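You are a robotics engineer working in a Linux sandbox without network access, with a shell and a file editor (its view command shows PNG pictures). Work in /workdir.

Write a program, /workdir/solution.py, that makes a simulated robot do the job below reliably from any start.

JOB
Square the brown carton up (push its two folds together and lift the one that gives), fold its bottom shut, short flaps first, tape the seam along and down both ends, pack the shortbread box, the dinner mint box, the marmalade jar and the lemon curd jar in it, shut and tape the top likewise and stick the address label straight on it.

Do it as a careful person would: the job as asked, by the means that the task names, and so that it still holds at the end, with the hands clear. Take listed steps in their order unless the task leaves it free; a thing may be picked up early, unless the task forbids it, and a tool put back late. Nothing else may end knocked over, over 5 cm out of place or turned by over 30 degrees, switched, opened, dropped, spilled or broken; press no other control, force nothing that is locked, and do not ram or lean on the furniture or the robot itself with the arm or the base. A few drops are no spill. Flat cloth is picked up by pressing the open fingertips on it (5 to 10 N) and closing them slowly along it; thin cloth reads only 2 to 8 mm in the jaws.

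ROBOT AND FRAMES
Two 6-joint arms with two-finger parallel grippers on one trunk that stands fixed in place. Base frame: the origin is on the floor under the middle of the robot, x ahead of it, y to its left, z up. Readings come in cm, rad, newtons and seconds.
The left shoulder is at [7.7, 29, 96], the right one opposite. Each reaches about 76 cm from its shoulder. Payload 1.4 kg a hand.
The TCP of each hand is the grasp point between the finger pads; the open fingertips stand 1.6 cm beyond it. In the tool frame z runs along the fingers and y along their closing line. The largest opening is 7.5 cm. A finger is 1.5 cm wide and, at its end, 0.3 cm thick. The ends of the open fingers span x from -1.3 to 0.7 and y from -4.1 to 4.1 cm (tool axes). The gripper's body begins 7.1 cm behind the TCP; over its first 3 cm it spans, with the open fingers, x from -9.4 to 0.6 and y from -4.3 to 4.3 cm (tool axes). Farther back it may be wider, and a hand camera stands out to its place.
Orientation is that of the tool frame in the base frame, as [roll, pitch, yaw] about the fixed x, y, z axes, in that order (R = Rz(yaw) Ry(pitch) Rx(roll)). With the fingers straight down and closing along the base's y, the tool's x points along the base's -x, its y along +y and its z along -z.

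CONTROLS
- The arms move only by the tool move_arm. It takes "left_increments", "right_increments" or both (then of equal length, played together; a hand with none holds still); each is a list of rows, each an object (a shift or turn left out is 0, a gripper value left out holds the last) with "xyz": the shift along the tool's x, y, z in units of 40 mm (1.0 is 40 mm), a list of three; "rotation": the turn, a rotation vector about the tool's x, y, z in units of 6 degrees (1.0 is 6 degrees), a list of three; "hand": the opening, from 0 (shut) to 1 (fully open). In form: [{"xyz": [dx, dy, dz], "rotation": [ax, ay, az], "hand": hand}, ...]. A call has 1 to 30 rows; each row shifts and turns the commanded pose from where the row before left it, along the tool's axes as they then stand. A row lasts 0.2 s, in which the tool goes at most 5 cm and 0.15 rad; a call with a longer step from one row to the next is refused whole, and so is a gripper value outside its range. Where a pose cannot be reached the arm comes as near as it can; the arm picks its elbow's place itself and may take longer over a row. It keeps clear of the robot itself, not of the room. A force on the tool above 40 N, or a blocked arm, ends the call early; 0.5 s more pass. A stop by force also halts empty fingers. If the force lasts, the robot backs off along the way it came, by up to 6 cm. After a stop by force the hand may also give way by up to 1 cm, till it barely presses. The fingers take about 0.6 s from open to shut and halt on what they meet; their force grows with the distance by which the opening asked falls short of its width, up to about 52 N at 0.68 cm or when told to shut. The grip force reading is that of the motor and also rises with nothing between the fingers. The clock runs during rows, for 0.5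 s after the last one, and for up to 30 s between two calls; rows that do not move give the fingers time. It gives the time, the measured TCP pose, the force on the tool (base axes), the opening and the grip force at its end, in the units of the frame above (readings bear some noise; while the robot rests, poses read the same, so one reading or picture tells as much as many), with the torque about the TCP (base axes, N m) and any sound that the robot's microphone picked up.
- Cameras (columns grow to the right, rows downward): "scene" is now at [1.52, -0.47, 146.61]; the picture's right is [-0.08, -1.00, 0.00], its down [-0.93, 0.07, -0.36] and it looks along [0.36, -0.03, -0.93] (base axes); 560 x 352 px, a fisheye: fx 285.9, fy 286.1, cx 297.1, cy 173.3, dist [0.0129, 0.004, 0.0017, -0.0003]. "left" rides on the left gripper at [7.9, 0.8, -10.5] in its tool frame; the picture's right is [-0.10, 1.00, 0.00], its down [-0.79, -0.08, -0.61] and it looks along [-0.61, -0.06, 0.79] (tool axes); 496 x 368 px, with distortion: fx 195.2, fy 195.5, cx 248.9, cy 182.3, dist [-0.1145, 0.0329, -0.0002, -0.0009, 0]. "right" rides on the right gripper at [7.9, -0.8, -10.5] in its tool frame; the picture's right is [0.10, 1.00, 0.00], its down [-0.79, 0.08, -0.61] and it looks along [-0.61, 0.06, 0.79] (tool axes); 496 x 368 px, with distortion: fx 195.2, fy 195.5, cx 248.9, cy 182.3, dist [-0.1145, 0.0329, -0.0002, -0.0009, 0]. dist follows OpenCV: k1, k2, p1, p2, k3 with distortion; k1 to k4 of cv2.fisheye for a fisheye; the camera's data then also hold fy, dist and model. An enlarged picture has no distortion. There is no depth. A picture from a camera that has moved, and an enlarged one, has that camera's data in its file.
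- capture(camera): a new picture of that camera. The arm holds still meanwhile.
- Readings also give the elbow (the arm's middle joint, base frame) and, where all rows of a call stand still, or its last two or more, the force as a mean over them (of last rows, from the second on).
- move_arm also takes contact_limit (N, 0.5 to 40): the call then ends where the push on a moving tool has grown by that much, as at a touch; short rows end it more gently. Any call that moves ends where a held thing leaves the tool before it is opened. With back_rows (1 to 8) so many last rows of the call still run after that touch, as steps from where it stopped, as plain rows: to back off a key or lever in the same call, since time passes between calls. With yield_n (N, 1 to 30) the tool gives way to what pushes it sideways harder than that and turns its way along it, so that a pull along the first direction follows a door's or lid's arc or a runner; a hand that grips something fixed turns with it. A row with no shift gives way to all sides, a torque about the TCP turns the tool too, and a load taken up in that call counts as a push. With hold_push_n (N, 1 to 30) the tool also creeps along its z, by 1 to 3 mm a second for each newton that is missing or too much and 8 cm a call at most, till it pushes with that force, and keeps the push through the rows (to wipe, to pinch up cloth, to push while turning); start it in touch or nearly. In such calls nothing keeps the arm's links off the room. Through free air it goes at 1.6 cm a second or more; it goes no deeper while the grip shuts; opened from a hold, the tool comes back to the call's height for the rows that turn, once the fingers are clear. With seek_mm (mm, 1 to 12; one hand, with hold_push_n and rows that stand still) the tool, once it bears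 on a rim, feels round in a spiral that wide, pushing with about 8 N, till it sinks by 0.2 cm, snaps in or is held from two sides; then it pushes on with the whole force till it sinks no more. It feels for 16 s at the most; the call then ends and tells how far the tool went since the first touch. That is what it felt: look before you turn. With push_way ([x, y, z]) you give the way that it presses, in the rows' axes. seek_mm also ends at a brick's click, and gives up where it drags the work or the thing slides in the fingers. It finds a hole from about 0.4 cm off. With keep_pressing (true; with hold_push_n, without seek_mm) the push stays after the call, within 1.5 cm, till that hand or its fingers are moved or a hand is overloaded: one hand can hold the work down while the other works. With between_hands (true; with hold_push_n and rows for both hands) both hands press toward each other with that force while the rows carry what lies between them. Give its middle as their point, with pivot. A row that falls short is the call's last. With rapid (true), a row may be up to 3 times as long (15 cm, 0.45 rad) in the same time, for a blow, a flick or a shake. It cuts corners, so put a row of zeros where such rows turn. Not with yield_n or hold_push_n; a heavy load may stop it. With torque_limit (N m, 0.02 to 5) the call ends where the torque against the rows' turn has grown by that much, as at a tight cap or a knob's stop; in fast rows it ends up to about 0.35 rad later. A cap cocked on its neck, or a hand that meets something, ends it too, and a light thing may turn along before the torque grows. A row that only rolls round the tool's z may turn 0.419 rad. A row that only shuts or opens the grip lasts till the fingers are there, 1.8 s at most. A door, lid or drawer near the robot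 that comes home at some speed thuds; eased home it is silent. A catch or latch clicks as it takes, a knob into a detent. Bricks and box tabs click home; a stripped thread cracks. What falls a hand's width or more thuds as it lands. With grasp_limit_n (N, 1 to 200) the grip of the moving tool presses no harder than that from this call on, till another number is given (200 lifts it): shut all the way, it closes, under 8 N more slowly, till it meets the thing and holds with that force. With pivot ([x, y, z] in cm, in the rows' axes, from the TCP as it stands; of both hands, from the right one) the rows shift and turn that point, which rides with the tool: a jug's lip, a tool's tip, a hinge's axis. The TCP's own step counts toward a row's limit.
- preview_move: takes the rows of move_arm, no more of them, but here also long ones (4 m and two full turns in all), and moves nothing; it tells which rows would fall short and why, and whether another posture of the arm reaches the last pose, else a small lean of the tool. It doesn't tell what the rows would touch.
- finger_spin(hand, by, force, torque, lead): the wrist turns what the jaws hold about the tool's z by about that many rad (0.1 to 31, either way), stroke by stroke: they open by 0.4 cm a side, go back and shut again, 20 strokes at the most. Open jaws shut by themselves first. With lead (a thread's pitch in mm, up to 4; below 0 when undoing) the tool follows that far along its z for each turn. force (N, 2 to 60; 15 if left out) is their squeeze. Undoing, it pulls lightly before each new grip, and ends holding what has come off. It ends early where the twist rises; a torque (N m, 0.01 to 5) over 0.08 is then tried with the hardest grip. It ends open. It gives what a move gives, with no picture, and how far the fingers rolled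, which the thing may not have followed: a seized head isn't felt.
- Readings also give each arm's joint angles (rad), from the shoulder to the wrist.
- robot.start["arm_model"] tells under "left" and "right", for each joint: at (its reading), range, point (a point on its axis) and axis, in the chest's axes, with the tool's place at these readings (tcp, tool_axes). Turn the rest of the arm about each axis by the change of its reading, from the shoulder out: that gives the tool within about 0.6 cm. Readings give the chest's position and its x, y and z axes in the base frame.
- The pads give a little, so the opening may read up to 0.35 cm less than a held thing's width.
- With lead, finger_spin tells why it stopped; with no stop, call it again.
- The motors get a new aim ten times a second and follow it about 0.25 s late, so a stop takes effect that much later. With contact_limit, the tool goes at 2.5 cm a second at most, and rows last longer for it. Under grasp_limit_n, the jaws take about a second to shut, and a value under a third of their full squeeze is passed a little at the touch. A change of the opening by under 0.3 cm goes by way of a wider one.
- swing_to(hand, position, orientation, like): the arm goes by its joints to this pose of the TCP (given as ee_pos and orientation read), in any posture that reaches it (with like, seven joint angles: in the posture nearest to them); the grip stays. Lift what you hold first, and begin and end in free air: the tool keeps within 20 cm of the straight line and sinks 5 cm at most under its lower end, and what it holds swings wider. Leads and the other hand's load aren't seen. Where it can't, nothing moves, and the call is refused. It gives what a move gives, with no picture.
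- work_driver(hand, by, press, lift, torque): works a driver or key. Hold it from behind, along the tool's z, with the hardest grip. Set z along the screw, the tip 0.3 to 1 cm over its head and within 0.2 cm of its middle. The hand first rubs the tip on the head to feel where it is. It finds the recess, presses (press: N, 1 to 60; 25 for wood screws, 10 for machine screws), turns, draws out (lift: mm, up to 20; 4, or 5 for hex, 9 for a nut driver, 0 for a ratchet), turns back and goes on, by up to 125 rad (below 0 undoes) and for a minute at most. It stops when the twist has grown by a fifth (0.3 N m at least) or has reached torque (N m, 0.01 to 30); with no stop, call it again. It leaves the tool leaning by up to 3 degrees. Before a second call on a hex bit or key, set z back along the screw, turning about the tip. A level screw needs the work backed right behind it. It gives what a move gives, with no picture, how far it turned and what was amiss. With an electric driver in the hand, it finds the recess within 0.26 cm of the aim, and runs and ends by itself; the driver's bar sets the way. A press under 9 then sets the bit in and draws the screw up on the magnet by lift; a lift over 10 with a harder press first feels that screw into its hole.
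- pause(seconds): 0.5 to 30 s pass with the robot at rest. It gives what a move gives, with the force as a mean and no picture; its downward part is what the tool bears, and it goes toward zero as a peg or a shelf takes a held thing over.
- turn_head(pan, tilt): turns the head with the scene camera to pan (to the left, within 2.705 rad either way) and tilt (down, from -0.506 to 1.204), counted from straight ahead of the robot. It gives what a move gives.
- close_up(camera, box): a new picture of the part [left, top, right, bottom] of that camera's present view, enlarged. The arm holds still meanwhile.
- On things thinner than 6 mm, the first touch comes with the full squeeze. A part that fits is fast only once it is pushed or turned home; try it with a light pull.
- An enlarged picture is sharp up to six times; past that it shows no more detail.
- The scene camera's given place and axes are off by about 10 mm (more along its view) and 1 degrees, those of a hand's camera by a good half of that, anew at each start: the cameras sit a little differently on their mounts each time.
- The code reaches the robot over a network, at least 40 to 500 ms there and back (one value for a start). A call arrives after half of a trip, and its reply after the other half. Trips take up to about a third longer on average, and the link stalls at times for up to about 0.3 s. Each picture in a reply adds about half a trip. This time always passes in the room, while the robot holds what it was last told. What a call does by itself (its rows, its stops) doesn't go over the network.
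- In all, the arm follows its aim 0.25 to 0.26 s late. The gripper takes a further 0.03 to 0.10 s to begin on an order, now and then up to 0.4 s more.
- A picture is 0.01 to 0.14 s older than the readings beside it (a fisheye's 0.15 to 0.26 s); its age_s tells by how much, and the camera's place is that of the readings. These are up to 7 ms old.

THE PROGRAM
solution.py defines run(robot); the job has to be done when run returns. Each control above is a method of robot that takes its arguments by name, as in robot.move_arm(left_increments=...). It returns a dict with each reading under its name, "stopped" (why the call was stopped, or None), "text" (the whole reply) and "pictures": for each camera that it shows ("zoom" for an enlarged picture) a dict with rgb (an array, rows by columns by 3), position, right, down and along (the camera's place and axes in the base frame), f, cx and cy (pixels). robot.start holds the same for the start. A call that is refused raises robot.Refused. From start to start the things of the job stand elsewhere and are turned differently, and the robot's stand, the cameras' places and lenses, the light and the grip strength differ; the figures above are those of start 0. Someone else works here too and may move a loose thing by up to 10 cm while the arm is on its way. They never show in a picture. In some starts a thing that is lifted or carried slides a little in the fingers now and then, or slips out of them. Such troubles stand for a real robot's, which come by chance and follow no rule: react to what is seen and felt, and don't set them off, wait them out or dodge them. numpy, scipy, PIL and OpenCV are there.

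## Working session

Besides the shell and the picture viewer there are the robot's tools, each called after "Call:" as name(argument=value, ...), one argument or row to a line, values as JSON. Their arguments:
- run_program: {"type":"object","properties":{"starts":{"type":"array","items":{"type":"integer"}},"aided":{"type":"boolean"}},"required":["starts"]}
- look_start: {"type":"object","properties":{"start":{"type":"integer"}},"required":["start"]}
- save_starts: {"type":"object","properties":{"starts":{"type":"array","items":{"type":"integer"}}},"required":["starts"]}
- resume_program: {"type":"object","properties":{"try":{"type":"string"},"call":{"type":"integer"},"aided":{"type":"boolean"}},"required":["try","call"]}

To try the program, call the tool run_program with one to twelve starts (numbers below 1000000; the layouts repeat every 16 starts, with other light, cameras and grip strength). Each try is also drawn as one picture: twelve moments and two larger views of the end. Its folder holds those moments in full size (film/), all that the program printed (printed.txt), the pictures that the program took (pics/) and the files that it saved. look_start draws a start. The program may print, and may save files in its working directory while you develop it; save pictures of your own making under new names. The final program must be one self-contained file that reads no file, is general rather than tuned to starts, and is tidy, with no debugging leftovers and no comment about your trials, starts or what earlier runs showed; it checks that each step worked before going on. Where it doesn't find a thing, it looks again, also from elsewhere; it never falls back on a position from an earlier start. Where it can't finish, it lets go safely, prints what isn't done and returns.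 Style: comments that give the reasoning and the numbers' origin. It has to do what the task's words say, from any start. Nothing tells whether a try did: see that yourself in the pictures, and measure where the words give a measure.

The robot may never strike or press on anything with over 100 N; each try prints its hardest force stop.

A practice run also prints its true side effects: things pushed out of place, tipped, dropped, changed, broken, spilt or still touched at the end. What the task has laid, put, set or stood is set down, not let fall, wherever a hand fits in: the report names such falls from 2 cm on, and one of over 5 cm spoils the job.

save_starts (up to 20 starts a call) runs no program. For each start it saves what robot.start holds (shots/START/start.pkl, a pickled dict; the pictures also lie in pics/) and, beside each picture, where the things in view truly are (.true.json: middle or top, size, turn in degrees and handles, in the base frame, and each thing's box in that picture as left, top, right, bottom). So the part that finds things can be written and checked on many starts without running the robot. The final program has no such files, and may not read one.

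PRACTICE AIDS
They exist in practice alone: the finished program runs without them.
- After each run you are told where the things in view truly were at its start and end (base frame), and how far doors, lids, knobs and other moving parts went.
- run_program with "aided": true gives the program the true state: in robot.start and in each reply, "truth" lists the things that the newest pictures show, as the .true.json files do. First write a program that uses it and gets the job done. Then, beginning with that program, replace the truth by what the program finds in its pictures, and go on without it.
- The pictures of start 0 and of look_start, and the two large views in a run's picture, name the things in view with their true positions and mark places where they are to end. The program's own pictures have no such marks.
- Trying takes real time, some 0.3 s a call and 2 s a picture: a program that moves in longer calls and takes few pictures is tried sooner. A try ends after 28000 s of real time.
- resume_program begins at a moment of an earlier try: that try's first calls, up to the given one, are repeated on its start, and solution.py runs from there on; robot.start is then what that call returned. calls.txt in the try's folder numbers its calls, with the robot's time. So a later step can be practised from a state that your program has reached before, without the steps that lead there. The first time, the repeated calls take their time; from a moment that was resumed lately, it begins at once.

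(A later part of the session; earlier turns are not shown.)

```bash
cd /workdir; cat s3/a_geom.py s3/b_kin.py s3/c_motion.py
```

```text
import math
from contextlib import suppress
from itertools import product

import cv2
import numpy as np
from scipy.optimize import least_squares

# ---------------------------------------------------------------- geometry
# Lengths are in cm and forces in N. Angles are in degrees, except for joints.

X, Y, Z = np.eye(3)
I3 = np.eye(3)
ZERO = np.zeros(3)
norm = np.linalg.norm


def V(*a):
    return np.array(a, float)


def unit(v):
    return v / norm(v)


def cross(a, b):
    return V(a[1] * b[2] - a[2] * b[1], a[2] * b[0] - a[0] * b[2], a[0] * b[1] - a[1] * b[0])


def sin(a):
    return math.sin(math.radians(a))


def cos(a):
    return math.cos(math.radians(a))


def wrap(a, period=360):
    return (a + period / 2) % period - period / 2


def heading(a):
    """The level direction at azimuth a."""
    return V(cos(a), sin(a), 0)


def azimuth(v):
    return math.degrees(math.atan2(v[1], v[0]))


def rmat(v):
    """Rotation vector (rad) to matrix."""
    return cv2.Rodrigues(np.array(v, float))[0]


def rvec(R):
    """Matrix to rotation vector (rad), exact for small turns too."""
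    v = V(R[2, 1] - R[1, 2], R[0, 2] - R[2, 0], R[1, 0] - R[0, 1]) / 2
    s, c = norm(v), (np.trace(R) - 1) / 2
    if c < -0.99:
        return cv2.Rodrigues(R)[0].ravel()
    return v * (math.atan2(s, c) / s if s > 1e-9 else 1.0)


def rot(axis, a):
    return rmat(unit(axis) * math.radians(a))


def frame(z, x):
    """The axes with the given z, and x as near the given one as can be."""
    z = unit(z)
    x = unit(x - z * (x @ z))
    return np.column_stack([x, cross(z, x), z])


DOWN = frame(-Z, -X)


class Failed(Exception):
    """A step could not be done."""



def expect(ok, otherwise):
    if not ok:
        raise Failed(otherwise)

# ---------------------------------------------------------------- the arms' model
# Link lengths and joint ranges are those of robot.start["arm_model"]. Its third
# joint is fixed, which leaves six: pan, three pitches, wrist yaw and roll.

SIDE = {'left': 1, 'right': -1}
OTHER = {'left': 'right', 'right': 'left'}
LOW = V(-2.583, -1.536, 0.035, -1.536, 0.035, -2.059)
HIGH = V(3.019, 2.059, 3.054, 1.536, 3.107, 2.059)
UPPER, FORE, CRANK = 26.4, math.hypot(24.5, 6), math.atan2(6, 24.5)
WRIST = V(-4.4, 0, -16.63)          # where the yaw and roll axes meet, in tool axes
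SPRING = V(80, 80, 80, 10, 10, 10)  # N m per rad by which a joint lags its command
TIP = V(0, 0, 1.5)
# On the fingers' sloping edge, which is level when they tilt by 40 degrees: a point 4 cm from
# the tip, and the point midway between tip and heel.
FINGER_EDGE, FINGER_BAR = V(-3.2, 0, -1.4), V(-5.05, 0, -2.05)


def solve(hand, p, R):
    """Joint angles for a TCP pose, and how far each is from its limit (rad, below 0 if past)."""
    s = SIDE[hand]
    w = p + R @ WRIST - V(6, 30 * s, 96)
    pan = math.atan2(w[1], w[0])
    ca, sa = math.cos(pan), math.sin(pan)
    (xx, _, zx), (xy, _, zy), (xz, _, zz) = ca * R[0] + sa * R[1], ca * R[1] - sa * R[0], R[2]
    yaw, pitch = math.asin(max(-1, min(1, zy))), math.atan2(-zx, -zz)
    ct, st, cb, sb = math.cos(pitch), math.sin(pitch), math.cos(yaw), math.sin(yaw)
    roll = math.atan2(-(st * sb * xx + cb * xy + ct * sb * xz), st * xz - ct * xx)
    r, h = math.hypot(w[0], w[1]) - 2 + 7.4 * st, w[2] + 7.4 * ct
    d = math.hypot(r, h)
    bend = math.acos(max(-1, min(1, (d * d - UPPER ** 2 - FORE ** 2) / (2 * UPPER * FORE))))
    lift = math.atan2(r, h) - math.atan2(FORE * math.sin(bend), UPPER + FORE * math.cos(bend))
    elbow = bend + CRANK
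    wrist = (pitch - lift - elbow) % (2 * math.pi) - math.pi
    q = V(-s * pan, lift, elbow, wrist, math.pi / 2 + s * yaw, s * roll)
    slack = np.minimum(q - LOW, HIGH - q)
    slack[2] = min(HIGH[2] - elbow, (UPPER + FORE - d) / 16)  # near straight, the elbow reads large false forces
    return q, slack


def links(hand, q):
    """Shoulder, elbow and wrist-pitch points, the last link's axes, and the TCP pose."""
    s = SIDE[hand]
    R = rmat((0, 0, -s * q[0]))
    shoulder = V(6, 30 * s, 96) + 2 * R[:, 0]
    elbow = shoulder + UPPER * (R @ V(math.sin(q[1]), 0, math.cos(q[1])))
    knuckle = elbow + R @ rmat((0, q[1] + q[2] - math.pi / 2, 0)) @ V(24.5, 0, 6)
    link = R @ rmat((0, q[1] + q[2] + q[3] - math.pi, 0))
    R = link @ rmat((s * (q[4] - math.pi / 2), 0, 0)) @ rmat((0, 0, s * q[5])) @ DOWN
    return shoulder, elbow, knuckle, link, knuckle - 7.4 * link[:, 2] - R @ WRIST, R


def tool_pose(hand, q):
    return links(hand, q)[4:]


def jacobian(hand, q):
    """Tool shift (m) and turn (rad) per rad of each joint."""
    p, R = tool_pose(hand, q)
    moved = [tool_pose(hand, q + 1e-5 * e) for e in np.eye(6)]
    return np.array([np.r_[(p2 - p) / 100, rvec(R2 @ R.T)] for p2, R2 in moved]).T / 1e-5


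def deflection(hand, q, force, at=TIP, torque=ZERO):
    """The joints are springs: so far they must be told beyond q to exert a force at a tool point."""
    arm = tool_pose(hand, q)[1] @ at / 100
    return jacobian(hand, q).T @ np.r_[force, torque + cross(arm, force)] / SPRING


# The gripper as spheres (x, y, z, radius) in tool axes. A finger is a triangular plate: its
# edge on the camera's side is straight, the other slopes back to a heel. It thickens outward
# from 0.3 cm at the tip to 2.8 cm at its root.
FINGER_XZ = [(0.4, 1.3), (-0.5, 1.3), (0.3, 0), (-1.5, 0.1), (0.1, -1.4), (-2.4, -1.1), (-1.2, -2.4),
             (-0.2, -3), (-3.5, -2.5), (-2.4, -3.9), (-4.6, -3.9), (-0.6, -4.7), (-6, -5.4),
             (-0.8, -6.2), (-3.2, -6), (-8.1, -6.4)]
FINGER = np.array([(x, r, z, r) for x, z in FINGER_XZ for r in [0.15 + 0.16 * (1.6 - z)]])
PALM = np.array([(x, y, -8.3, 1.3) for x in (-8.2, -5.7, -3.1, -0.6) for y in (-3.1, -1, 1, 3.1)]
                + [(-4.4, 0, z, 3) for z in (-10.8, -13, -15)]
                + [(x, 0, -12, 0.7) for x in (-0.5, 1, 2.5, 4, 5.5)] + [(8.3, 0, -11.6, 2.1)])
N_FINGER = 2 * len(FINGER)


def spheres(hand, q, gap, load=None):
    """The whole arm as spheres in the base frame, the fingers first."""
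    shoulder, elbow, knuckle, link, p, R = links(hand, q)
    finger = FINGER + (0, gap / 2, 0, 0)
    tool = np.vstack([finger, finger * (1, -1, 1, 1), PALM] + ([] if load is None else [load]))
    tool[:, :3] = p + tool[:, :3] @ R.T
    wrist = knuckle + np.array([(0, 0, 0), (0, 0, -5), (3.5, 0, -5), (6.5, 0, -5)]) @ link.T
    fore = elbow + np.outer(np.linspace(0, 0.85, 7), knuckle - elbow)
    upper = shoulder + np.outer(np.linspace(0.4, 0.85, 4), elbow - shoulder)
    return np.vstack([tool, np.c_[np.vstack([wrist, fore, upper]), np.full(15, 4.0)]])


class Room:
    """Named blocks (middle, axes, size) that the arms keep clear of."""

    def __init__(self):
        # The robot's own deck and the pole that carries its head.
        self.blocks = {'deck': (V(4.5, 0, 84), I3, V(24, 86, 10)), 'pole': (V(-4, 0, 120), I3, V(6, 6, 70))}

    def put(self, name, middle, axes, size):
        self.blocks[name] = (middle, axes, V(*size))

    def has(self, prefix):
        return any(k.startswith(prefix) for k in self.blocks)

    def drop(self, prefix):
        self.blocks = {k: v for k, v in self.blocks.items() if not k.startswith(prefix)}

    def gauge(self, touch=(), ignore=(), others=None):
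        """A function that gives each sphere's clearance. Fingers may meet the blocks in touch."""
        names = [k for k in self.blocks if not k.startswith(tuple(ignore))]
        middle, axes, size = (np.array([self.blocks[k][i] for k in names]) for i in range(3))
        free = np.array([k.startswith(tuple(touch)) for k in names])

        def clearance(s):
            d = np.abs((s[None, :, :3] - middle[:, None]) @ axes) - size[:, None] / 2
            d = norm(np.maximum(d, 0), axis=2) + np.minimum(d.max(2), 0)
            d[free, :N_FINGER] = 99
            d = d.min(0)
            if others is not None:
                d = np.minimum(d, (norm(s[:, None, :3] - others[:, :3], axis=2) - others[:, 3]).min(1))
            return d - s[:, 3]
        return clearance


def fit_pose(hand, point, at, R0, gauge=None, gap=0.0, weight=I3, room=1.0, spare=0.12, load=None):
    """The joint angles that put the tool point `at` on `point`, turned as near R0 as the joint
    limits (with `spare` rad left) and the obstacles (with `room` cm left) allow. `weight` says
    how much a turn about each of its rows counts. Also returns the worst shortfall."""
    def state(v):
        R = rmat(v) @ R0
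        q, slack = solve(hand, point - R @ at, R)
        short = [10 * np.maximum(0, spare - slack)]
        if gauge:
            short.append(np.maximum(0, room - gauge(spheres(hand, q, gap, load))))
        return q, np.concatenate(short)

    q, short = state(ZERO)
    if short.max() > 0:
        v = least_squares(lambda v: np.r_[weight @ v, 4 * state(v)[1]], ZERO, max_nfev=40, xtol=1e-4).x
        q, short = state(v)
    return q, short.max()


def find_path(hand, q0, q1, gauge, gap, load, room, rounds):
    """Way points in joint space from q0 to q1: straight if that is free, else by two random
    trees, shortened afterwards. A sphere that is nearer than `room` to something at either end
    may stay that near."""
    def clear(q):
        return gauge(spheres(hand, q, gap, load))

    c0, c1 = clear(q0), clear(q1)

    def free(q):
        near = [np.where(c < room, c - 0.25, room) + max(0, 6 * norm(q - e) - 2) for c, e in ((c0, q0), (c1, q1))]
        return q[2] > CRANK + 0.2 and np.all(clear(q) >= np.minimum(room, np.minimum(*near)))

    def edge(a, b):
        n = int(np.abs((b - a) * V(50, 50, 45, 28, 22, 14)).sum() / 2) + 2
        order = sorted(range(1, n), key=lambda k: -(k & -k))
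        return all(free(a + (b - a) * k / n) for k in order)

    if edge(q0, q1):
        return [q1]
    rng = np.random.default_rng(0)
    trees = [[[q0]], [[q1]]]
    for k in range(rounds):
        mine, theirs = trees[k % 2], trees[1 - k % 2]
        aim = np.clip(q0 + (q1 - q0) * rng.random() + rng.normal(0, 0.25 + k / 1500, 6), LOW + 0.1, HIGH - 0.1)
        branch = min(mine, key=lambda b: norm(b[-1] - aim))
        q = branch[-1] + (aim - branch[-1]) * min(1, rng.uniform(0.15, 0.7) / norm(aim - branch[-1]))
        if not (free(q) and edge(branch[-1], q)):
            continue
        mine.append(branch + [q])
        for meet in sorted(theirs, key=lambda b: norm(b[-1] - q))[:2]:
            if edge(q, meet[-1]):
                path = mine[-1] + meet[::-1]
                path = path[::-1] if k % 2 else path
                for _ in range(40):
                    u, v = sorted(rng.uniform(0, len(path) - 1, 2))
                    a, b = (path[int(w)] + (path[int(w) + 1] - path[int(w)]) * (w % 1) for w in (u, v))
                    if int(u) < int(v) and edge(a, b):
                        path = path[:int(u) + 1] + [a, b] + path[int(v) + 1:]
                return path[1:]
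    raise Failed(f'no free way for the {hand} arm')


# ---------------------------------------------------------------- moving

class Stopped(Failed):
    """A move ended early."""


def as_rows(poses):
    return [{'xyz': (R.T @ (p2 - p) / 4).tolist(), 'rotation': (np.degrees(rvec(R.T @ R2)) / 6).tolist()}
            for (p, R), (p2, R2) in zip(poses, poses[1:])]


def falls_short(reply):
    return 'short by' in reply['text'] or 'out of reach' in reply['text']


class Arms:
    """Both arms: what they read, what they were last told, and how to move them."""

    def __init__(self, robot):
        self.robot = robot
        self.last = robot.start
        self.room = Room()
        self.bias = dict.fromkeys(SIDE, ZERO)  # where the fingertips truly are, less where they read
        self.told = {h: self.joints(h) for h in SIDE}
        self.adrift = set()  # hands whose command is in doubt since a stop
        self.load = {h: None for h in SIDE}  # spheres of what a hand carries, in tool axes

    def pose(self, hand):
        r, p, y = self.last[hand + '_orientation']
        return self.last[hand + '_ee_pos'] + self.bias[hand], rmat(y * Z) @ rmat(p * Y) @ rmat(r * X)

    def correct(self, hand, by):
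        """Take note that the hand truly is further on than was thought."""
        p, R = tool_pose(hand, self.told[hand])
        self.bias[hand] = self.bias[hand] + by
        self.told[hand] = solve(hand, p + by, R)[0]

    def point(self, hand, at=TIP):
        p, R = self.pose(hand)
        return p + R @ at

    def joints(self, hand):
        return solve(hand, *self.pose(hand))[0]

    def gap(self, hand):
        return self.last[hand + '_finger_gap']

    def gauge(self, hand, touch=(), ignore=(), other=None):
        """Clearance from the room and from the other arm (as it stands, or at the joints given)."""
        o = OTHER[hand]
        q = self.joints(o) if other is None else other
        return self.room.gauge(touch, ignore, spheres(o, q, self.gap(o), self.load[o]))

    def move(self, ways, gaps=None, speed=15.0, rest=0, **options):
        """Play joint way points, {hand: [q, ...]}, with the hands in step, at a speed in cm/s.
        `gaps` gives finger openings in cm, {way point: opening}, each set as the hands leave for
        that way point (or after the last). `rest` rows at the end let things settle."""
        poses = {h: [tool_pose(h, self.told[h])] for h in ways}
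        here = {h: self.told[h] for h in ways}
        first_row = [0]
        step, turn = min(4.6, speed / 5), min(0.14, max(0.04, speed / 110))
        for k in range(max(len(w) for w in ways.values())):
            there = {h: w[min(k, len(w) - 1)] for h, w in ways.items()}
            n = 1
            while True:
                leg = {h: [tool_pose(h, here[h] + (there[h] - here[h]) * i / n) for i in range(n + 1)] for h in ways}
                worst = max(max(norm(b[0] - a[0]) / step, norm(rvec(a[1].T @ b[1])) / turn)
                            for v in leg.values() for a, b in zip(v, v[1:]))
                if worst <= 1:
                    break
                n = max(n + 1, int(n * worst))
            for h in ways:
                poses[h] += leg[h][1:]
            here = there
            first_row.append(first_row[-1] + n)
        rows = {h: as_rows(v + v[-1:] * rest) for h, v in poses.items()}
        for h in rows:
            for k, gap in (gaps or {}).items():
                rows[h][first_row[k]]['hand'] = min(1.0, (gap[h] if isinstance(gap, dict) else gap) / 7.5)
        for i in range(0, len(rows[h]), 30):
            self.last = self.robot.move_arm(**{h + '_increments': r[i:i + 30] for h, r in rows.items()}, **options)
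            if self.last['stopped'] or falls_short(self.last):
                # After a stop the robot aims both arms at where they stand.
                for h in SIDE if self.last['stopped'] else ways:
                    self.told[h] = self.joints(h)
                    self.adrift.add(h)
                raise Stopped(self.last['stopped'] or 'a pose is out of reach')
        self.told.update(here)

    def allowed(self, hand, way):
        """Whether the robot, which keeps its arms apart by its own measure, would go through these postures."""
        rows = as_rows([tool_pose(hand, q) for q in [self.told[hand]] + way])
        reply = self.robot.preview_move(**{hand + '_increments': rows})
        note('  preview', reply['text'][:200])
        return not falls_short(reply)

    def anchor(self, hand):
        """Rows are relative, so in free air after a stop the hand is told its pose outright."""
        p, R = tool_pose(hand, self.told[hand])
        angles = [math.atan2(R[2, 1], R[2, 2]), -math.asin(R[2, 0]), math.atan2(R[1, 0], R[0, 0])]
        with suppress(self.robot.Refused):
            self.last = self.robot.swing_to(hand=hand, position=(p - self.bias[hand]).tolist(), orientation=angles,
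                                            like=np.insert(self.told[hand], 2, 0).tolist())
            self.adrift.discard(hand)
        note('anchor', hand, self.pose(hand)[0] - p, self.adrift)

    def grip(self, hand, gap, **options):
        self.move({hand: [self.told[hand]]}, {0: gap}, rest=2, **options)

    def shift(self, shifts, **options):
        """Move hands straight on, {hand: vector}, from where they stand, which lets off any push."""
        self.move({h: line(h, self.joints(h), by) for h, by in shifts.items()}, **options)

    def feel(self, starts, way, far, step=0.4):
        """From postures {hand: q}, step each hand along a direction till it lags: it has met something.
        The force reading is too coarse for a light touch, but the joints give, and that shows."""
        self.move({h: [offset(h, q, -way * step), q] for h, q in starts.items()}, speed=8)
        origin = {h: self.point(h) @ way for h in starts}
        for k in range(1, int(far / step) + 1):
            self.move({h: [offset(h, starts[h], way * step * k)] for h in origin}, speed=5)
            note('   feel', k, [round(step * k - self.point(h) @ way + o, 2) for h, o in origin.items()])
            origin = {h: o for h, o in origin.items() if step * k - (self.point(h) @ way - o) < 0.5}
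            if not origin:
                return
        expect(False, 'nothing was felt where it should be')

    def travel(self, goals, gap=None, speed=23.0):
        """Go to postures, {hand: q}, round whatever is in the way. Fingers that are to narrow do
        so at the start; those that are to widen do so at the end."""
        def path(h, other):
            task = h, self.told[h], goals[h], self.gauge(h, other=other), self.gap(h), self.load[h]
            with suppress(Failed):
                return find_path(*task, 3.5, 200)
            return find_path(*task, 2.0, 1500)

        def go(ways):
            if gap is None:
                self.move(ways, None, speed)
            else:
                last = gap if isinstance(gap, dict) else dict.fromkeys(ways, gap)
                narrow = {h: min(last[h], self.gap(h)) for h in ways}
                self.move(ways, {0: narrow, max(len(w) for w in ways.values()): last}, speed,
                          rest=1 + 2 * any(last[h] > narrow[h] + 0.5 for h in ways))
            for h in self.adrift & set(ways):
                self.anchor(h)

        if len(goals) == 2:
            ways = {h: path(h, goals[OTHER[h]]) for h in goals}
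            if self.apart(ways):
                return go(ways)
        # One at a time, first the hand whose goal is further from the other arm.
        for h in sorted(goals, key=lambda h: -self.gauge(h, ignore=tuple(self.room.blocks)[1:])(
                spheres(h, goals[h], self.gap(h))).min()):
            go({h: path(h, None)})

    def apart(self, ways):
        """Whether the arms stay 3.5 cm apart when both ways are played in step."""
        for k in np.arange(0, max(len(w) for w in ways.values()), 0.1):
            a, b = (spheres(h, w[0] + (w[1] - w[0]) * (k % 1), self.gap(h), self.load[h]) for h in ways
                    for w in [([self.told[h]] + ways[h] + ways[h][-1:] * 99)[int(k):]])
            if (norm(a[:, None, :3] - b[:, :3], axis=2) - a[:, 3:] - b[:, 3]).min() < 3.5:
                return False
        return True


def reach(hand, p, R, at=ZERO):
    """Joints for a pose of a tool point, leaning the tool where a joint would hit its limit."""
    q, short = fit_pose(hand, p + R @ (TIP - at), TIP, R, spare=0.05)
    if short > 0.3:
        raise Failed(f'the {hand} arm cannot reach {np.round(p)}')
    return q


def offset(hand, q, by):
    p, R = tool_pose(hand, q)
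    return reach(hand, p + by, R)


def line(hand, q, by):
    """Way points that take the tool straight on from the pose at q."""
    n = int(norm(by) / 3) + 1
    return [offset(hand, q, by * k / n) for k in range(1, n + 1)]


def camera_in(way, tilt):
    """Fingers tilted from straight down toward a level direction, the camera on that side."""
    return frame(way * sin(tilt) - Z * cos(tilt), way * cos(tilt) + Z * sin(tilt))


def camera_out(way, tilt):
    """The same with the camera on the other side."""
    return camera_in(way, tilt) @ rot(Z, 180)


def pressing(hand, q, force, at=TIP, torque=ZERO):
    """The command that holds the arm at q while it exerts a force."""
    q = np.clip(q + deflection(hand, q, force, at, torque), LOW + 0.03, HIGH - 0.03)
    q[2] = max(q[2], CRANK + 0.12)
    return q
```

```bash
cd /workdir; cat s3/g_1flaps.py s3/g_2tape.py s3/run.py s3/d_things.py
```

```text
    # ------------------------------------------------------------ the flaps

    def fold_short(self, over):
        """Both hands fold the end flaps in together, so that the light carton stays put. A crease
        gives back about 45 degrees, so they are bent on past shut, to the angle `over`."""
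        b, c = self.b, self.c

        def pose(hand, a, off=0.45, force=0.0):
            hinge, along, normal = c.flap(hand, a)
            R = camera_out(-c.out(hand), np.interp(a, (0, 90, 150), (55, 42, 25)))
            q = fit_pose(hand, hinge + along * 6.1 + normal * off, TIP, R, weight=np.array([normal, c.w, 8 * along]))[0]
            return pressing(hand, q, -normal * force)

        self.approach({h: pose(h, c.flaps[h], 3) for h in SIDE}, 5)
        b.move({h: [pose(h, c.flaps[h])] + [pose(h, a, force=np.interp(k, (0, 5), (2, 4.5)))
                                            for k, a in enumerate(np.linspace(c.flaps[h], over, 7)[1:])]
                for h in SIDE}, speed=9, rest=8)
        note('short', over, state(b))
        b.move({h: [pose(h, over - 30), pose(h, over - 55, 1.5), pose(h, over - 75, 4)] for h in SIDE}, speed=12)
        self.place_carton(c.but(left=over - 45, right=over - 45))
        c = self.see_carton(self.c.but(left=0), self.c.but(right=0))
        expect(min(c.flaps['left'], c.flaps['right']) > 45, 'a short flap did not stay folded')

    def edge_pose(self, k, a, up=0.0, down=0.0, inward=0.0):
        """A hand's finger laid level across the top edge of a long flap at angle a. Bearing down on
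        the edge and drawing it over keeps the carton from sliding, as a push from the side would not."""
        c, hand = self.c, 'left' if k == 'far' else 'right'
        hinge, along, _ = c.flap(k, a)
        way = -c.u * SIDE[hand] * cos(40) - c.out(k) * sin(40)
        q = fit_pose(hand, hinge + along * FLAP + c.u * SIDE[hand] * 7 + Z * up, FINGER_EDGE, camera_in(way, 40),
                     weight=np.array([6 * cross(way, Z), 2 * way, Z]))[0]
        return pressing(hand, q, -Z * down - c.out(k) * inward, FINGER_EDGE)

    def fold_long(self, k, hold_short):
        """Fold a long flap flat; it springs back to about 45 degrees. It would jam against the edges
        of the short flaps, so the right hand's finger, laid level, holds those down at first."""
        b, c = self.b, self.c
        hand, a0 = 'left' if k == 'far' else 'right', c.flaps[k]
        goals = {hand: self.edge_pose(k, a0, 4)}
        if hold_short:
            # Turned 18 degrees off the seam, the wrist stays out of the far flap's way.
            bar = fit_pose('right', c.at(0, -2.1, 0), FINGER_BAR, camera_in(rot(Z, -18) @ c.u, 40),
                           weight=np.array([8 * c.w, 3 * c.u, 3 * Z]))[0]
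            goals['right'] = offset('right', bar, Z * 6)
        self.approach(goals, 0)
        if hold_short:
            b.move({'right': [offset('right', bar, Z * 3), pressing('right', bar, -Z * 4, FINGER_BAR)]}, speed=8)
            note('bar', state(b), b.point('right', FINGER_BAR) - c.at(0, -3, 0))
        b.move({hand: [self.edge_pose(k, a0, down=2), self.edge_pose(k, a0, down=8)]
                + [self.edge_pose(k, a, 0, 9, 2) for a in (12, 25, 40) if a > a0]}, speed=8)
        note(k, 40, state(b), b.point(hand, FINGER_EDGE) - c.at())
        if hold_short:
            b.move({'right': line('right', bar, Z * 3 - c.u * 3) + [offset('right', bar, Z * 8 - c.u * 15)]}, speed=18)
        b.move({hand: [self.edge_pose(k, a, 0, 7) for a in (55, 70, 82, 90)]}, speed=8, rest=4)
        note(k, 90, state(b), b.point(hand, FINGER_EDGE) - c.at())
        b.move({hand: [self.edge_pose(k, 70, 0.5), self.edge_pose(k, 50, 1.5), self.edge_pose(k, 40, 5)]}, speed=12)
        self.place_carton(c.but(left=88, right=88, **{k: 45}))
        self.rest()
        expect(self.see_carton(self.c.but(**{k: 0})).flaps[k] > 25, f'the {k} flap did not stay folded')

    def fold_flaps(self, over):
        self.see_carton()
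        self.attempt(self.fold_short, over)
        self.attempt(self.to_work)
        self.attempt(self.fold_long, 'far', True)
        self.attempt(self.fold_long, 'near', False)

    # ------------------------------------------------------------ the tape gun

    def gun_grip(self, roller, R, backward):
        """The right hand's posture on the handle of the lying gun, and its shortfall. Taping needs the
        hand the other way round (backward) than the wrist can take it where it lies at first."""
        turn = rot(Y, -12) @ rot(Z, 180) if backward else I3
        return fit_pose('right', roller + R @ GUN_GRIP, ZERO, R @ turn @ DOWN, weight=20 * I3)

    def gun_pose(self, roller, R, push=ZERO, weight=GUN_WEIGHT):
        """The command that puts the held gun's roller at a point, bearing the gun and pushing."""
        _, at, axes = self.holds['right']
        q = fit_pose('right', roller, at, R @ axes.T, spare=0.08)[0]
        return pressing('right', q, push + Z * weight, at, cross(R @ GUN_MASS_AT, Z * weight) / 100)

    def take_gun(self, backward):
        b = self.b
        self.see('gun')
        for _ in range(3):
            # It may be moved while the arm is on its way.
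            roller, R = self.poses['gun']
            q = self.gun_grip(roller, R, backward)[0]
            b.travel({'right': offset('right', q, Z * 8)}, 6)
            support, now, axes = self.eye.confirm('gun', roller, R)
            note('  gun hover', support, now - roller)
            if support > 0.55 and norm(now + axes @ GUN_GRIP - roller - R @ GUN_GRIP) < 1.2:
                break
            self.rest()
            self.see('gun')
            if norm(self.poses['gun'][0] - roller) < 0.6:
                b.travel({'right': offset('right', q, Z * 8)}, 6)
                break
        b.move({'right': line('right', b.told['right'], -Z * 8)}, speed=9)
        b.grip('right', 0, grasp_limit_n=200)
        note('gun gap', b.gap('right'))
        if not 1.5 < b.gap('right') < 3.8 and not DRY:
            b.grip('right', 6)
            raise Failed('the tape gun is not in the hand')
        self.hold('right', 'gun', roller, R)
        b.move({'right': [self.gun_pose(roller, R), self.gun_pose(roller + Z * 5, R)]}, speed=10)

    def lay_gun(self, roller, R):
        b = self.b
        b.travel({'right': self.gun_pose(roller + Z * 5, R)})
        self.see_held_gun()
        self.poses['gun'] = roller, R
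        # A stop here means that the table has taken it over.
        with suppress(Stopped):
            b.move({'right': [self.gun_pose(roller + Z * 1.5, R), self.gun_pose(roller, R),
                              self.gun_pose(roller - Z * 0.3, R, weight=0)]}, speed=5)
        self.release('right', 6)
        b.shift({'right': Z * 9})
        self.rest(['right'])

    def see_held_gun(self):
        found = self.eye.held_gun(*self.held('right'))
        told_gun(self, found)
        if found[0] > 0.6:
            self.hold('right', 'gun', *found[1:])

    def gun_stand(self):
        """A free place, well right of the carton, where the gun lies turned so that the hand can take it either way."""
        home, R0 = self.poses['gun']
        gauge, best = self.room.gauge(ignore=['gun', 'table']), (-99, None)
        for turn in range(20, 81, 6):
            R = rot(Z, turn) @ R0
            for dx in range(-16, 9, 3):
                for dy in range(-8, 13, 2):
                    roller = home + R0 @ GUN_MIDDLE + V(dx, dy, 0) - R @ GUN_MIDDLE
                    body = carried(GUN, roller, R)
                    if min(body[:, 0].min() - self.eye.front, body[:, 1].min() - self.eye.side) < 1:
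                        continue
                    score = min(gauge(body).min(), 5) - 0.02 * turn - 0.1 * (roller + R @ GUN_MASS_AT)[1]
                    if score < best[0]:
                        continue
                    grip = R @ rot(Y, -12) @ rot(Z, 180) @ DOWN
                    q, slack = solve('right', roller + R @ GUN_GRIP, grip)
                    score += 40 * min(slack.min() - 0.2, 0) + min(gauge(spheres('right', q, 6)).min() - 3, 0) * 2
                    if score > best[0]:
                        best = (score, (roller, R))
        note('stand', best[0], best[1][0], azimuth(best[1][1][:, 0]))
        return best[1]

    def turn_gun(self):
        self.take_gun(False)
        self.gun_home = self.gun_home or self.poses['gun']
        self.lay_gun(*self.gun_stand())

    def put_gun_back(self):
        self.take_gun(False)
        self.lay_gun(*self.gun_home)
        self.see('gun')
        (roller, R), (home, R0) = self.poses['gun'], self.gun_home
        expect(norm(roller - home + (R - R0) @ GUN_MIDDLE) < 3 and R[:, 0] @ R0[:, 0] > cos(18), 'the tape gun is not back in its place')

    # ------------------------------------------------------------ taping

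    def shut_flaps(self):
        """The left hand lays a finger level across both long flaps' edges and takes them down."""
        b, c = self.b, self.c
        way = rot(Z, 108) @ c.u

        def pose(z, force=0.0):
            q = fit_pose('left', c.at(7, 0.5, z), FINGER_EDGE + V(-0.8, 0, -0.8), camera_in(way, 40),
                         weight=np.array([8 * cross(way, Z), 2 * way, Z]))[0]
            return pressing('left', q, -Z * force, FINGER_EDGE)

        top = 0.8 + FLAP * cos(min(c.flaps['far'], c.flaps['near'], 45))
        b.travel({'left': pose(top + 4)}, 0)
        b.move({'left': [pose(top), pose(3.6, 4), pose(2.2, 6), pose(0.9, 8), pose(0.8, 15)]}, speed=6)
        self.place_carton(c.but(**SHUT))
        note('shut', b.point('left') - c.at(7), b.pose('left')[1].T @ Z * 10, azimuth(b.pose('left')[1][:, 2]) - azimuth(c.u), state(b))

    def taping_pose(self, u, z, lean, push=ZERO):
        return self.gun_pose(self.c.at(u, 0, z), gun_axes(self.c, lean), push)

    def roll(self, *keys, speed=6, look=False):
        self.b.move({'right': [self.taping_pose(*key) for key in keys]}, speed=speed)
        told_roll(self, keys[-1], look)
        if look:
            self.see_held_gun()

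    def bear(self, way, at):
        """The roller has met the carton: along that direction it is at a known point."""
        roller, R = self.held('right')
        self.hold('right', 'gun', roller + way * np.clip((at - roller) @ way, -1.5, 1.5), R)

    def hold_far_side(self):
        """Move the left hand off the seam onto the far flap, 2.5 cm clear of the gun's way. Bearing on
        the middle of the far wall, it keeps the carton from turning under the roller's push."""
        b, c = self.b, self.c
        q = fit_pose('left', c.at(4.5, 6.5, 0.9), TIP, camera_in(rot(Z, 116) @ c.u, 66))[0]
        b.shift({'left': Z * 3.5})
        b.travel({'left': offset('left', q, Z * 3)}, 3)
        b.move({'left': [pressing('left', q, -Z * 4), pressing('left', q, -Z * 15)]}, speed=8)

    def tape(self):
        """Roll one strip up the right end, along the seam and down the left end. The tape sticks
        where the roller presses with over 3 N, and the blade cuts it where it meets the card."""
        b = self.b
        self.to_work(3)
        self.rest()
        self.take_gun(True)
        b.travel({'right': self.taping_pose(-19, 2, 110)})
        self.see_held_gun()
        self.shut_flaps()
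        self.see_carton(still=True)
        self.run_tape()

    def run_tape(self):
        b, c = self.b, self.c
        u, wall, top = c.u, LENGTH / 2 + CARD + ROLLER_R, 0.4 + ROLLER_R
        self.roll((-17, -1, 110), (-16.5, -5, 110), look=True)
        self.roll((-15, -5, 110), look=True)
        # At the roller the arm gives 1 to 1.5 cm for each newton, so the push is only raised once
        # it is in touch, and is let off before each edge.
        self.roll((-wall, -5, 110, u * 2))
        self.bear(u, c.at(-wall))
        self.roll((-wall, -5, 110, u * 5.5), (-wall, -3, 108, u * 5.5 + Z), (-wall, -1.2, 103, u * 5.5 + Z))
        self.roll((-wall - 0.2, -0.8, 103), (-wall, top + 0.3, 90), (-10.6, top + 0.6, 78), look=True)
        self.roll((-10.4, top, 78, -Z * 2))
        self.bear(Z, c.at(z=top))
        self.roll((-10.4, top, 78, -Z * 6.5), (-8, top, 78, u - Z * 8), (-3, top, 80, u - Z * 8), look=True)
        self.hold_far_side()
        # Down the left end the handle is kept low, so that the blade stays off the card, but it has
        # to pass over the left elbow.
        for low in range(43, 58, 3):
            over = [(11, top + 0.3, 64), (wall, top + 0.3, low + 10), (wall + 0.4, -0.9, low)]
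            down = [(wall, -1, low, -u * 5.5), (wall, -4.2, low, -u * 5.5 - Z)]
            if b.allowed('right', [self.taping_pose(k[0] + 0.5, *k[1:]) for k in over + down]):
                break
        self.roll((3, top, 78, u - Z * 8))
        self.roll((8, top, 72, u - Z * 7), (10.8, top, 66, -Z * 6))
        self.roll(*over, look=True)
        self.roll((wall, -1, low, -u * 2))
        self.bear(u, c.at(wall))
        self.roll(*down)
        for lean in range(low + 7, 90, 7):
            self.roll((wall, -4.2, lean, -u * 5))
            if 'snap' in str(b.last.get('heard')):
                break
        else:
            expect(False, 'the tape was not cut')
        self.roll((wall + 1.5, -4, lean), (wall + 3, -2, 70), (wall + 3, 7, 85), speed=12)
        b.travel({'right': self.taping_pose(-19, 8, 100)})
        b.shift({'left': Z * 5})
        self.rest(['left'])
        self.lay_gun(*self.poses['gun'])
        shares = self.eye.tape(self.see_carton(c.but(far=45, near=45)))
        note('tape', shares)
        expect(min(self.c.flaps.values()) > 80, 'the flaps did not stay shut')
        expect(shares[0] > 0.7, 'the tape does not cover the seam')


UPTO = 99
def run(robot, begin=0):
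    job = Job(Count(robot)) if not begin else restore(robot, *begin)
    steps = [('find the things', job.survey),
             ('square the carton up', job.square_up),
             ('stand it on its top', lambda: job.attempt(job.stand_up)),
             ('fold the bottom shut', lambda: job.fold_flaps(135)),
             ('turn the tape gun round', lambda: job.attempt(job.turn_gun)),
             ('tape the bottom', lambda: job.attempt(job.tape)),
             ('turn the carton over', job.turn_over),
             *[(f'pack the {name}', lambda name=name: job.attempt(job.pack, name, tries=4)) for name in SLOTS],
             ('fold the top shut', lambda: job.fold_flaps(117)),
             ('tape the top', lambda: job.attempt(job.tape)),
             ('put the tape gun back', lambda: job.attempt(job.put_gun_back)),
             ('stick the label on', job.stick_label)]
    steps = steps[:UPTO + 1]
    if begin: steps = steps[begin[1] + 1:]
    for k, (_, step) in enumerate(steps):
        try:
            step()
            save(job, k + (begin[1] + 1 if begin else 0))
        except Exception as trouble:
            import traceback; note('FAILED' if isinstance(trouble, Failed) else 'CRASH', trouble if isinstance(trouble, Failed) else traceback.format_exc()[-900:])
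            print(f'Stopped because {trouble}. Not done: ' + ', '.join(name for name, _ in steps[k:]))
            with suppress(Failed, robot.Refused):
                job.let_go()
            return
    note('DONE')
    print('The carton is packed, taped and labelled.')


# ---------------------------------------------------------------- the things

TABLE = 74.0
LENGTH, WIDTH, HEIGHT = 24.0, 17.0, 10.0  # the carton, between its creases
FLAP, CARD = 8.5, 0.35
PANELS = ('left', 'right', 'far', 'near')
SHUT = dict.fromkeys(PANELS, 90.0)
LYING, ON_FLAPS, ON_BOTTOM = TABLE + 8.8, TABLE + 13.6, TABLE + 5.3  # height of its middle


class Carton:
    """The carton as a tube with a middle, a long axis u (toward its left end) and an axis n toward
    the flaps being worked on. `angle` is that of its corners (0 flat, 90 square). `flaps` are the
    angles of the four flaps at n (0 in line with their walls, 90 shut); `taped` says whether
    those at the other end are shut."""

    def __init__(self, mid, u, n, angle=90.0, flaps=None, taped=False):
        self.mid, self.u, self.n, self.angle, self.taped = mid, u, n, angle, taped
        self.flaps = flaps or dict.fromkeys(PANELS, 0.0)
        self.w = cross(u, n)
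        self.across = self.w * sin(angle) - u * cos(angle)  # along the end walls
        self.axes = np.column_stack([u, -self.w, n])

    def but(self, **changes):
        now = {k: getattr(self, k) for k in ('mid', 'u', 'n', 'angle', 'taped')}
        flaps = {k: changes.pop(k, a) for k, a in self.flaps.items()}
        return Carton(**{**now, 'flaps': flaps, **changes})

    def turned(self, R, mid):
        return self.but(mid=mid, u=R @ self.u, n=R @ self.n)

    def rolled(self, a):
        """Turned by quarters about its long axis, and back on the table."""
        c = self.turned(rot(self.u, a), self.mid)
        return c.but(mid=V(*c.mid[:2], LYING if abs(c.n[2]) < 0.5 else ON_BOTTOM if c.taped and c.n[2] > 0 else ON_FLAPS))

    def at(self, u=0.0, w=0.0, z=0.0):
        """A point counted from the middle of the rim."""
        return self.mid + self.u * u + self.w * w + self.n * (HEIGHT / 2 + z)

    def wall(self, k):
        """Middle, outward normal and length of a wall."""
        s = 1 if k in ('left', 'far') else -1
        if k in SIDE:
            return self.mid + s * self.u * LENGTH / 2, s * cross(self.n, self.across), WIDTH
        return self.mid + s * self.across * WIDTH / 2, s * self.w, LENGTH

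    def out(self, k):
        return self.wall(k)[1]

    def flap(self, k, a):
        """Hinge, direction and outward normal of a flap at angle a. The long flaps hinge 0.4 cm
        higher, so that they lie on the short ones."""
        mid, out, _ = self.wall(k)
        hinge = mid + self.n * (HEIGHT / 2 + (0 if k in SIDE else 0.4))
        return hinge, self.n * cos(a) - out * sin(a), out * cos(a) + self.n * sin(a)

    def blocks(self):
        """Walls and flaps as thin blocks."""
        found = {}
        for k in PANELS:
            mid, out, length = self.wall(k)
            side, under = cross(self.n, out), 0 if self.taped else FLAP
            found['box wall ' + k] = (mid + out * CARD / 2 - self.n * under / 2, np.column_stack([self.n, side, -out]),
                                      V(HEIGHT + under + 0.3, length + CARD, CARD))
            hinge, along, normal = self.flap(k, self.flaps[k])
            found['box flap ' + k] = (hinge + along * FLAP / 2 + normal * CARD / 2,
                                      np.column_stack([along, side, -normal]),
                                      V(FLAP, length - (0.6 if k in SIDE else 0), CARD))
        if self.taped:
            found['box floor'] = (self.mid - self.n * HEIGHT / 2, self.axes, V(LENGTH, WIDTH, 0.6))
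        return found

    def corners(self):
        return np.vstack([corners(*block) for block in self.blocks().values()])

    def edges(self):
        """Points along the edges of its outline, as spheres without size."""
        local = (self.corners() - self.mid) @ self.axes
        steps = np.linspace(local.min(0), local.max(0), 7)
        rim = [steps[ijk, (0, 1, 2)] for ijk in np.ndindex(7, 7, 7) if sum(k in (0, 6) for k in ijk) > 1]
        return carried(np.c_[rim, np.zeros(len(rim))], self.mid, self.axes)


def corners(mid, axes, size):
    return mid + (np.array([(i, j, k) for i in (-1, 1) for j in (-1, 1) for k in (-1, 1)]) * size / 2) @ axes.T


GOODS = {'shortbread box': V(11, 5, 3.6), 'dinner mint box': V(9, 4.5, 3),
         'marmalade jar': V(5.2, 5.2, 6), 'lemon curd jar': V(5.2, 5.2, 6)}

# The label overhangs its feeder by 2.4 cm; the fingertips take 1.4 cm of that.
LABEL, LABEL_Z, LABEL_PINCH = V(11.4, 7.6), TABLE + 7.5, 4.3
LABEL_PLACE = -3.6  # from the seam

GOODS_WEIGHT = 1.5
# Their places in the carton (along u, along w), in packing order: the jars side by side at the right end.
SLOTS = {'shortbread box': (2.3, 3.4), 'dinner mint box': (1.5, -3.4), 'marmalade jar': (-8, 3.5), 'lemon curd jar': (-7.7, -3.5)}

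# The tape gun's frame has its origin in the roller, x from the handle toward the roller, y toward
# the side of the tape roll, and z up as it lies on its side. Spheres are (x, y, z, radius).
GUN_Z, ROLLER_R, GUN_WEIGHT, GUN_MASS_AT = TABLE + 2.9, 1.25, 4.4, V(-9.6, 4.5, 0)
GUN_MIDDLE, GUN_GRIP = V(-14.1, 5, 0), V(-21, 3.3, -0.5)
GUN = np.array([(0, 0, z, ROLLER_R) for z in (-1.5, 0, 1.5)] + [(-1.7, 2.2, z, 0.5) for z in (-2, 0, 2)]
               + [(-10.6 + 3.2 * cos(a), 5.7 + 3.2 * sin(a), 0, 2.7) for a in range(0, 360, 45)]
               + [(x, 3.3, 0, 1.4) for x in (-18, -21, -24, -26.5, -28.2)]
               + [(x, 0, -2.5, 0.4) for x in (-4, -8, -12, -16)])


def gun_blocks(roller, R):
    return {'gun body': (roller + R @ V(-7.5, 5, 0), R, V(17.5, 12.5, 5.8)),
            'gun handle': (roller + R @ V(-23, 3.3, 0), R, V(13, 3, 3))}


def carried(balls, origin, R):
    return np.c_[origin + balls[:, :3] @ R.T, balls[:, 3]]


def outline(mid, axes, size):
    """One of the goods as three spheres in a row."""
    return carried(np.array([(k * (size[0] - size[1]) / 2, 0, 0, size[1] / 2) for k in (-1, 0, 1)]), mid, axes)


# What a hand has to keep clear while it carries a thing.
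SHAPES = {'gun': GUN, **{name: outline(ZERO, I3, size) + (0, 0, 0, 0.4) for name, size in GOODS.items()}}
```

```bash
cd /workdir; ls runs | tail -12; cat tools/hdr.py; cat tools/lg.sh tools/f.sh; grep -n "blocked\|beside\|squeeze\|nearer" runs/071_start12/printed.txt | cut -c1-260 | head -40
```

```text
067_start9
068_start11
069_start11
070_start11
071_start12
071_start13
071_start14
071_start15
071_start16
071_start17
071_start21
071_start22
import os,sys,pickle,json,glob,importlib.util,numpy as np
os.environ["DRY"]="1"; os.chdir('/workdir/tmp')
sp=importlib.util.spec_from_file_location('sol','/workdir/solution.py'); S=importlib.util.module_from_spec(sp); sys.modules['sol']=S; sp.loader.exec_module(S)
globals().update({k:v for k,v in S.__dict__.items() if not k.startswith('__')})
class R0: start=pickle.load(open('/workdir/shots/0/start.pkl','rb')); Refused=Exception; st=None
def truth(n): return {t['name']:t for t in json.load(open(f'/workdir/shots/{n}/pics/000_scene.true.json'))['things']}
#!/bin/bash
# lg.sh run_start from-pattern nlines
grep -a -v "^   feel\|^   -\?[0-9]" /workdir/runs/$1/log.txt | grep -a -v "${X:-zzzz}" | sed 's/np.float64//g;s/array//g;s/ bot [-0-9nan ]*top [-0-9nan ]*$//;s/  */ /g;s/\[ /[/g;s/\. / /g;s/; the commanded.*//;s/(the readings.*//' | grep -a -A${3:-40} -m1 "${2:-.}" | cut -c1-${W:-150}
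#!/bin/bash
grep -av 'feel\|anchor\|^   [-0-9]' | sed 's/np.float64//g;s/array//g;s/  */ /g;s/\. / /g;s/\.,/,/g;s/\[ /[/g;s/ res [0-9.]*$//' | cut -c1-${1:-150}
1:Trying again: stopped in row 8 (left hand): the arm was blocked; the commanded pose is now the measured one
2:Trying again: stopped in row 7 (left hand): the arm was blocked (hand on something outside); the commanded pose is now the measured one
3:Trying again: stopped in row 17 (left hand): the arm was blocked; the commanded pose is now the measured one
4:Trying again: stopped in row 8 (left hand): the arm was blocked; the commanded pose is now the measured one
5:Trying again: stopped in row 6 (left hand): the arm was blocked; the commanded pose is now the measured one
6:Trying again: stopped in row 7 (left hand): the arm was blocked; the commanded pose is now the measured one
7:Trying again: stopped in row 8 (left hand): the arm was blocked; the commanded pose is now the measured one
8:Trying again: stopped in row 17 (left hand): the arm was blocked; the commanded pose is now the measured one
9:Stopped because stopped in row 7 (left hand): the arm was blocked (hand on something outside); the commanded pose is now the measured one. Not done: square the carton up, stand it on its top, fold the bottom shut, turn the tape gun round, tape the bottom, tu
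```

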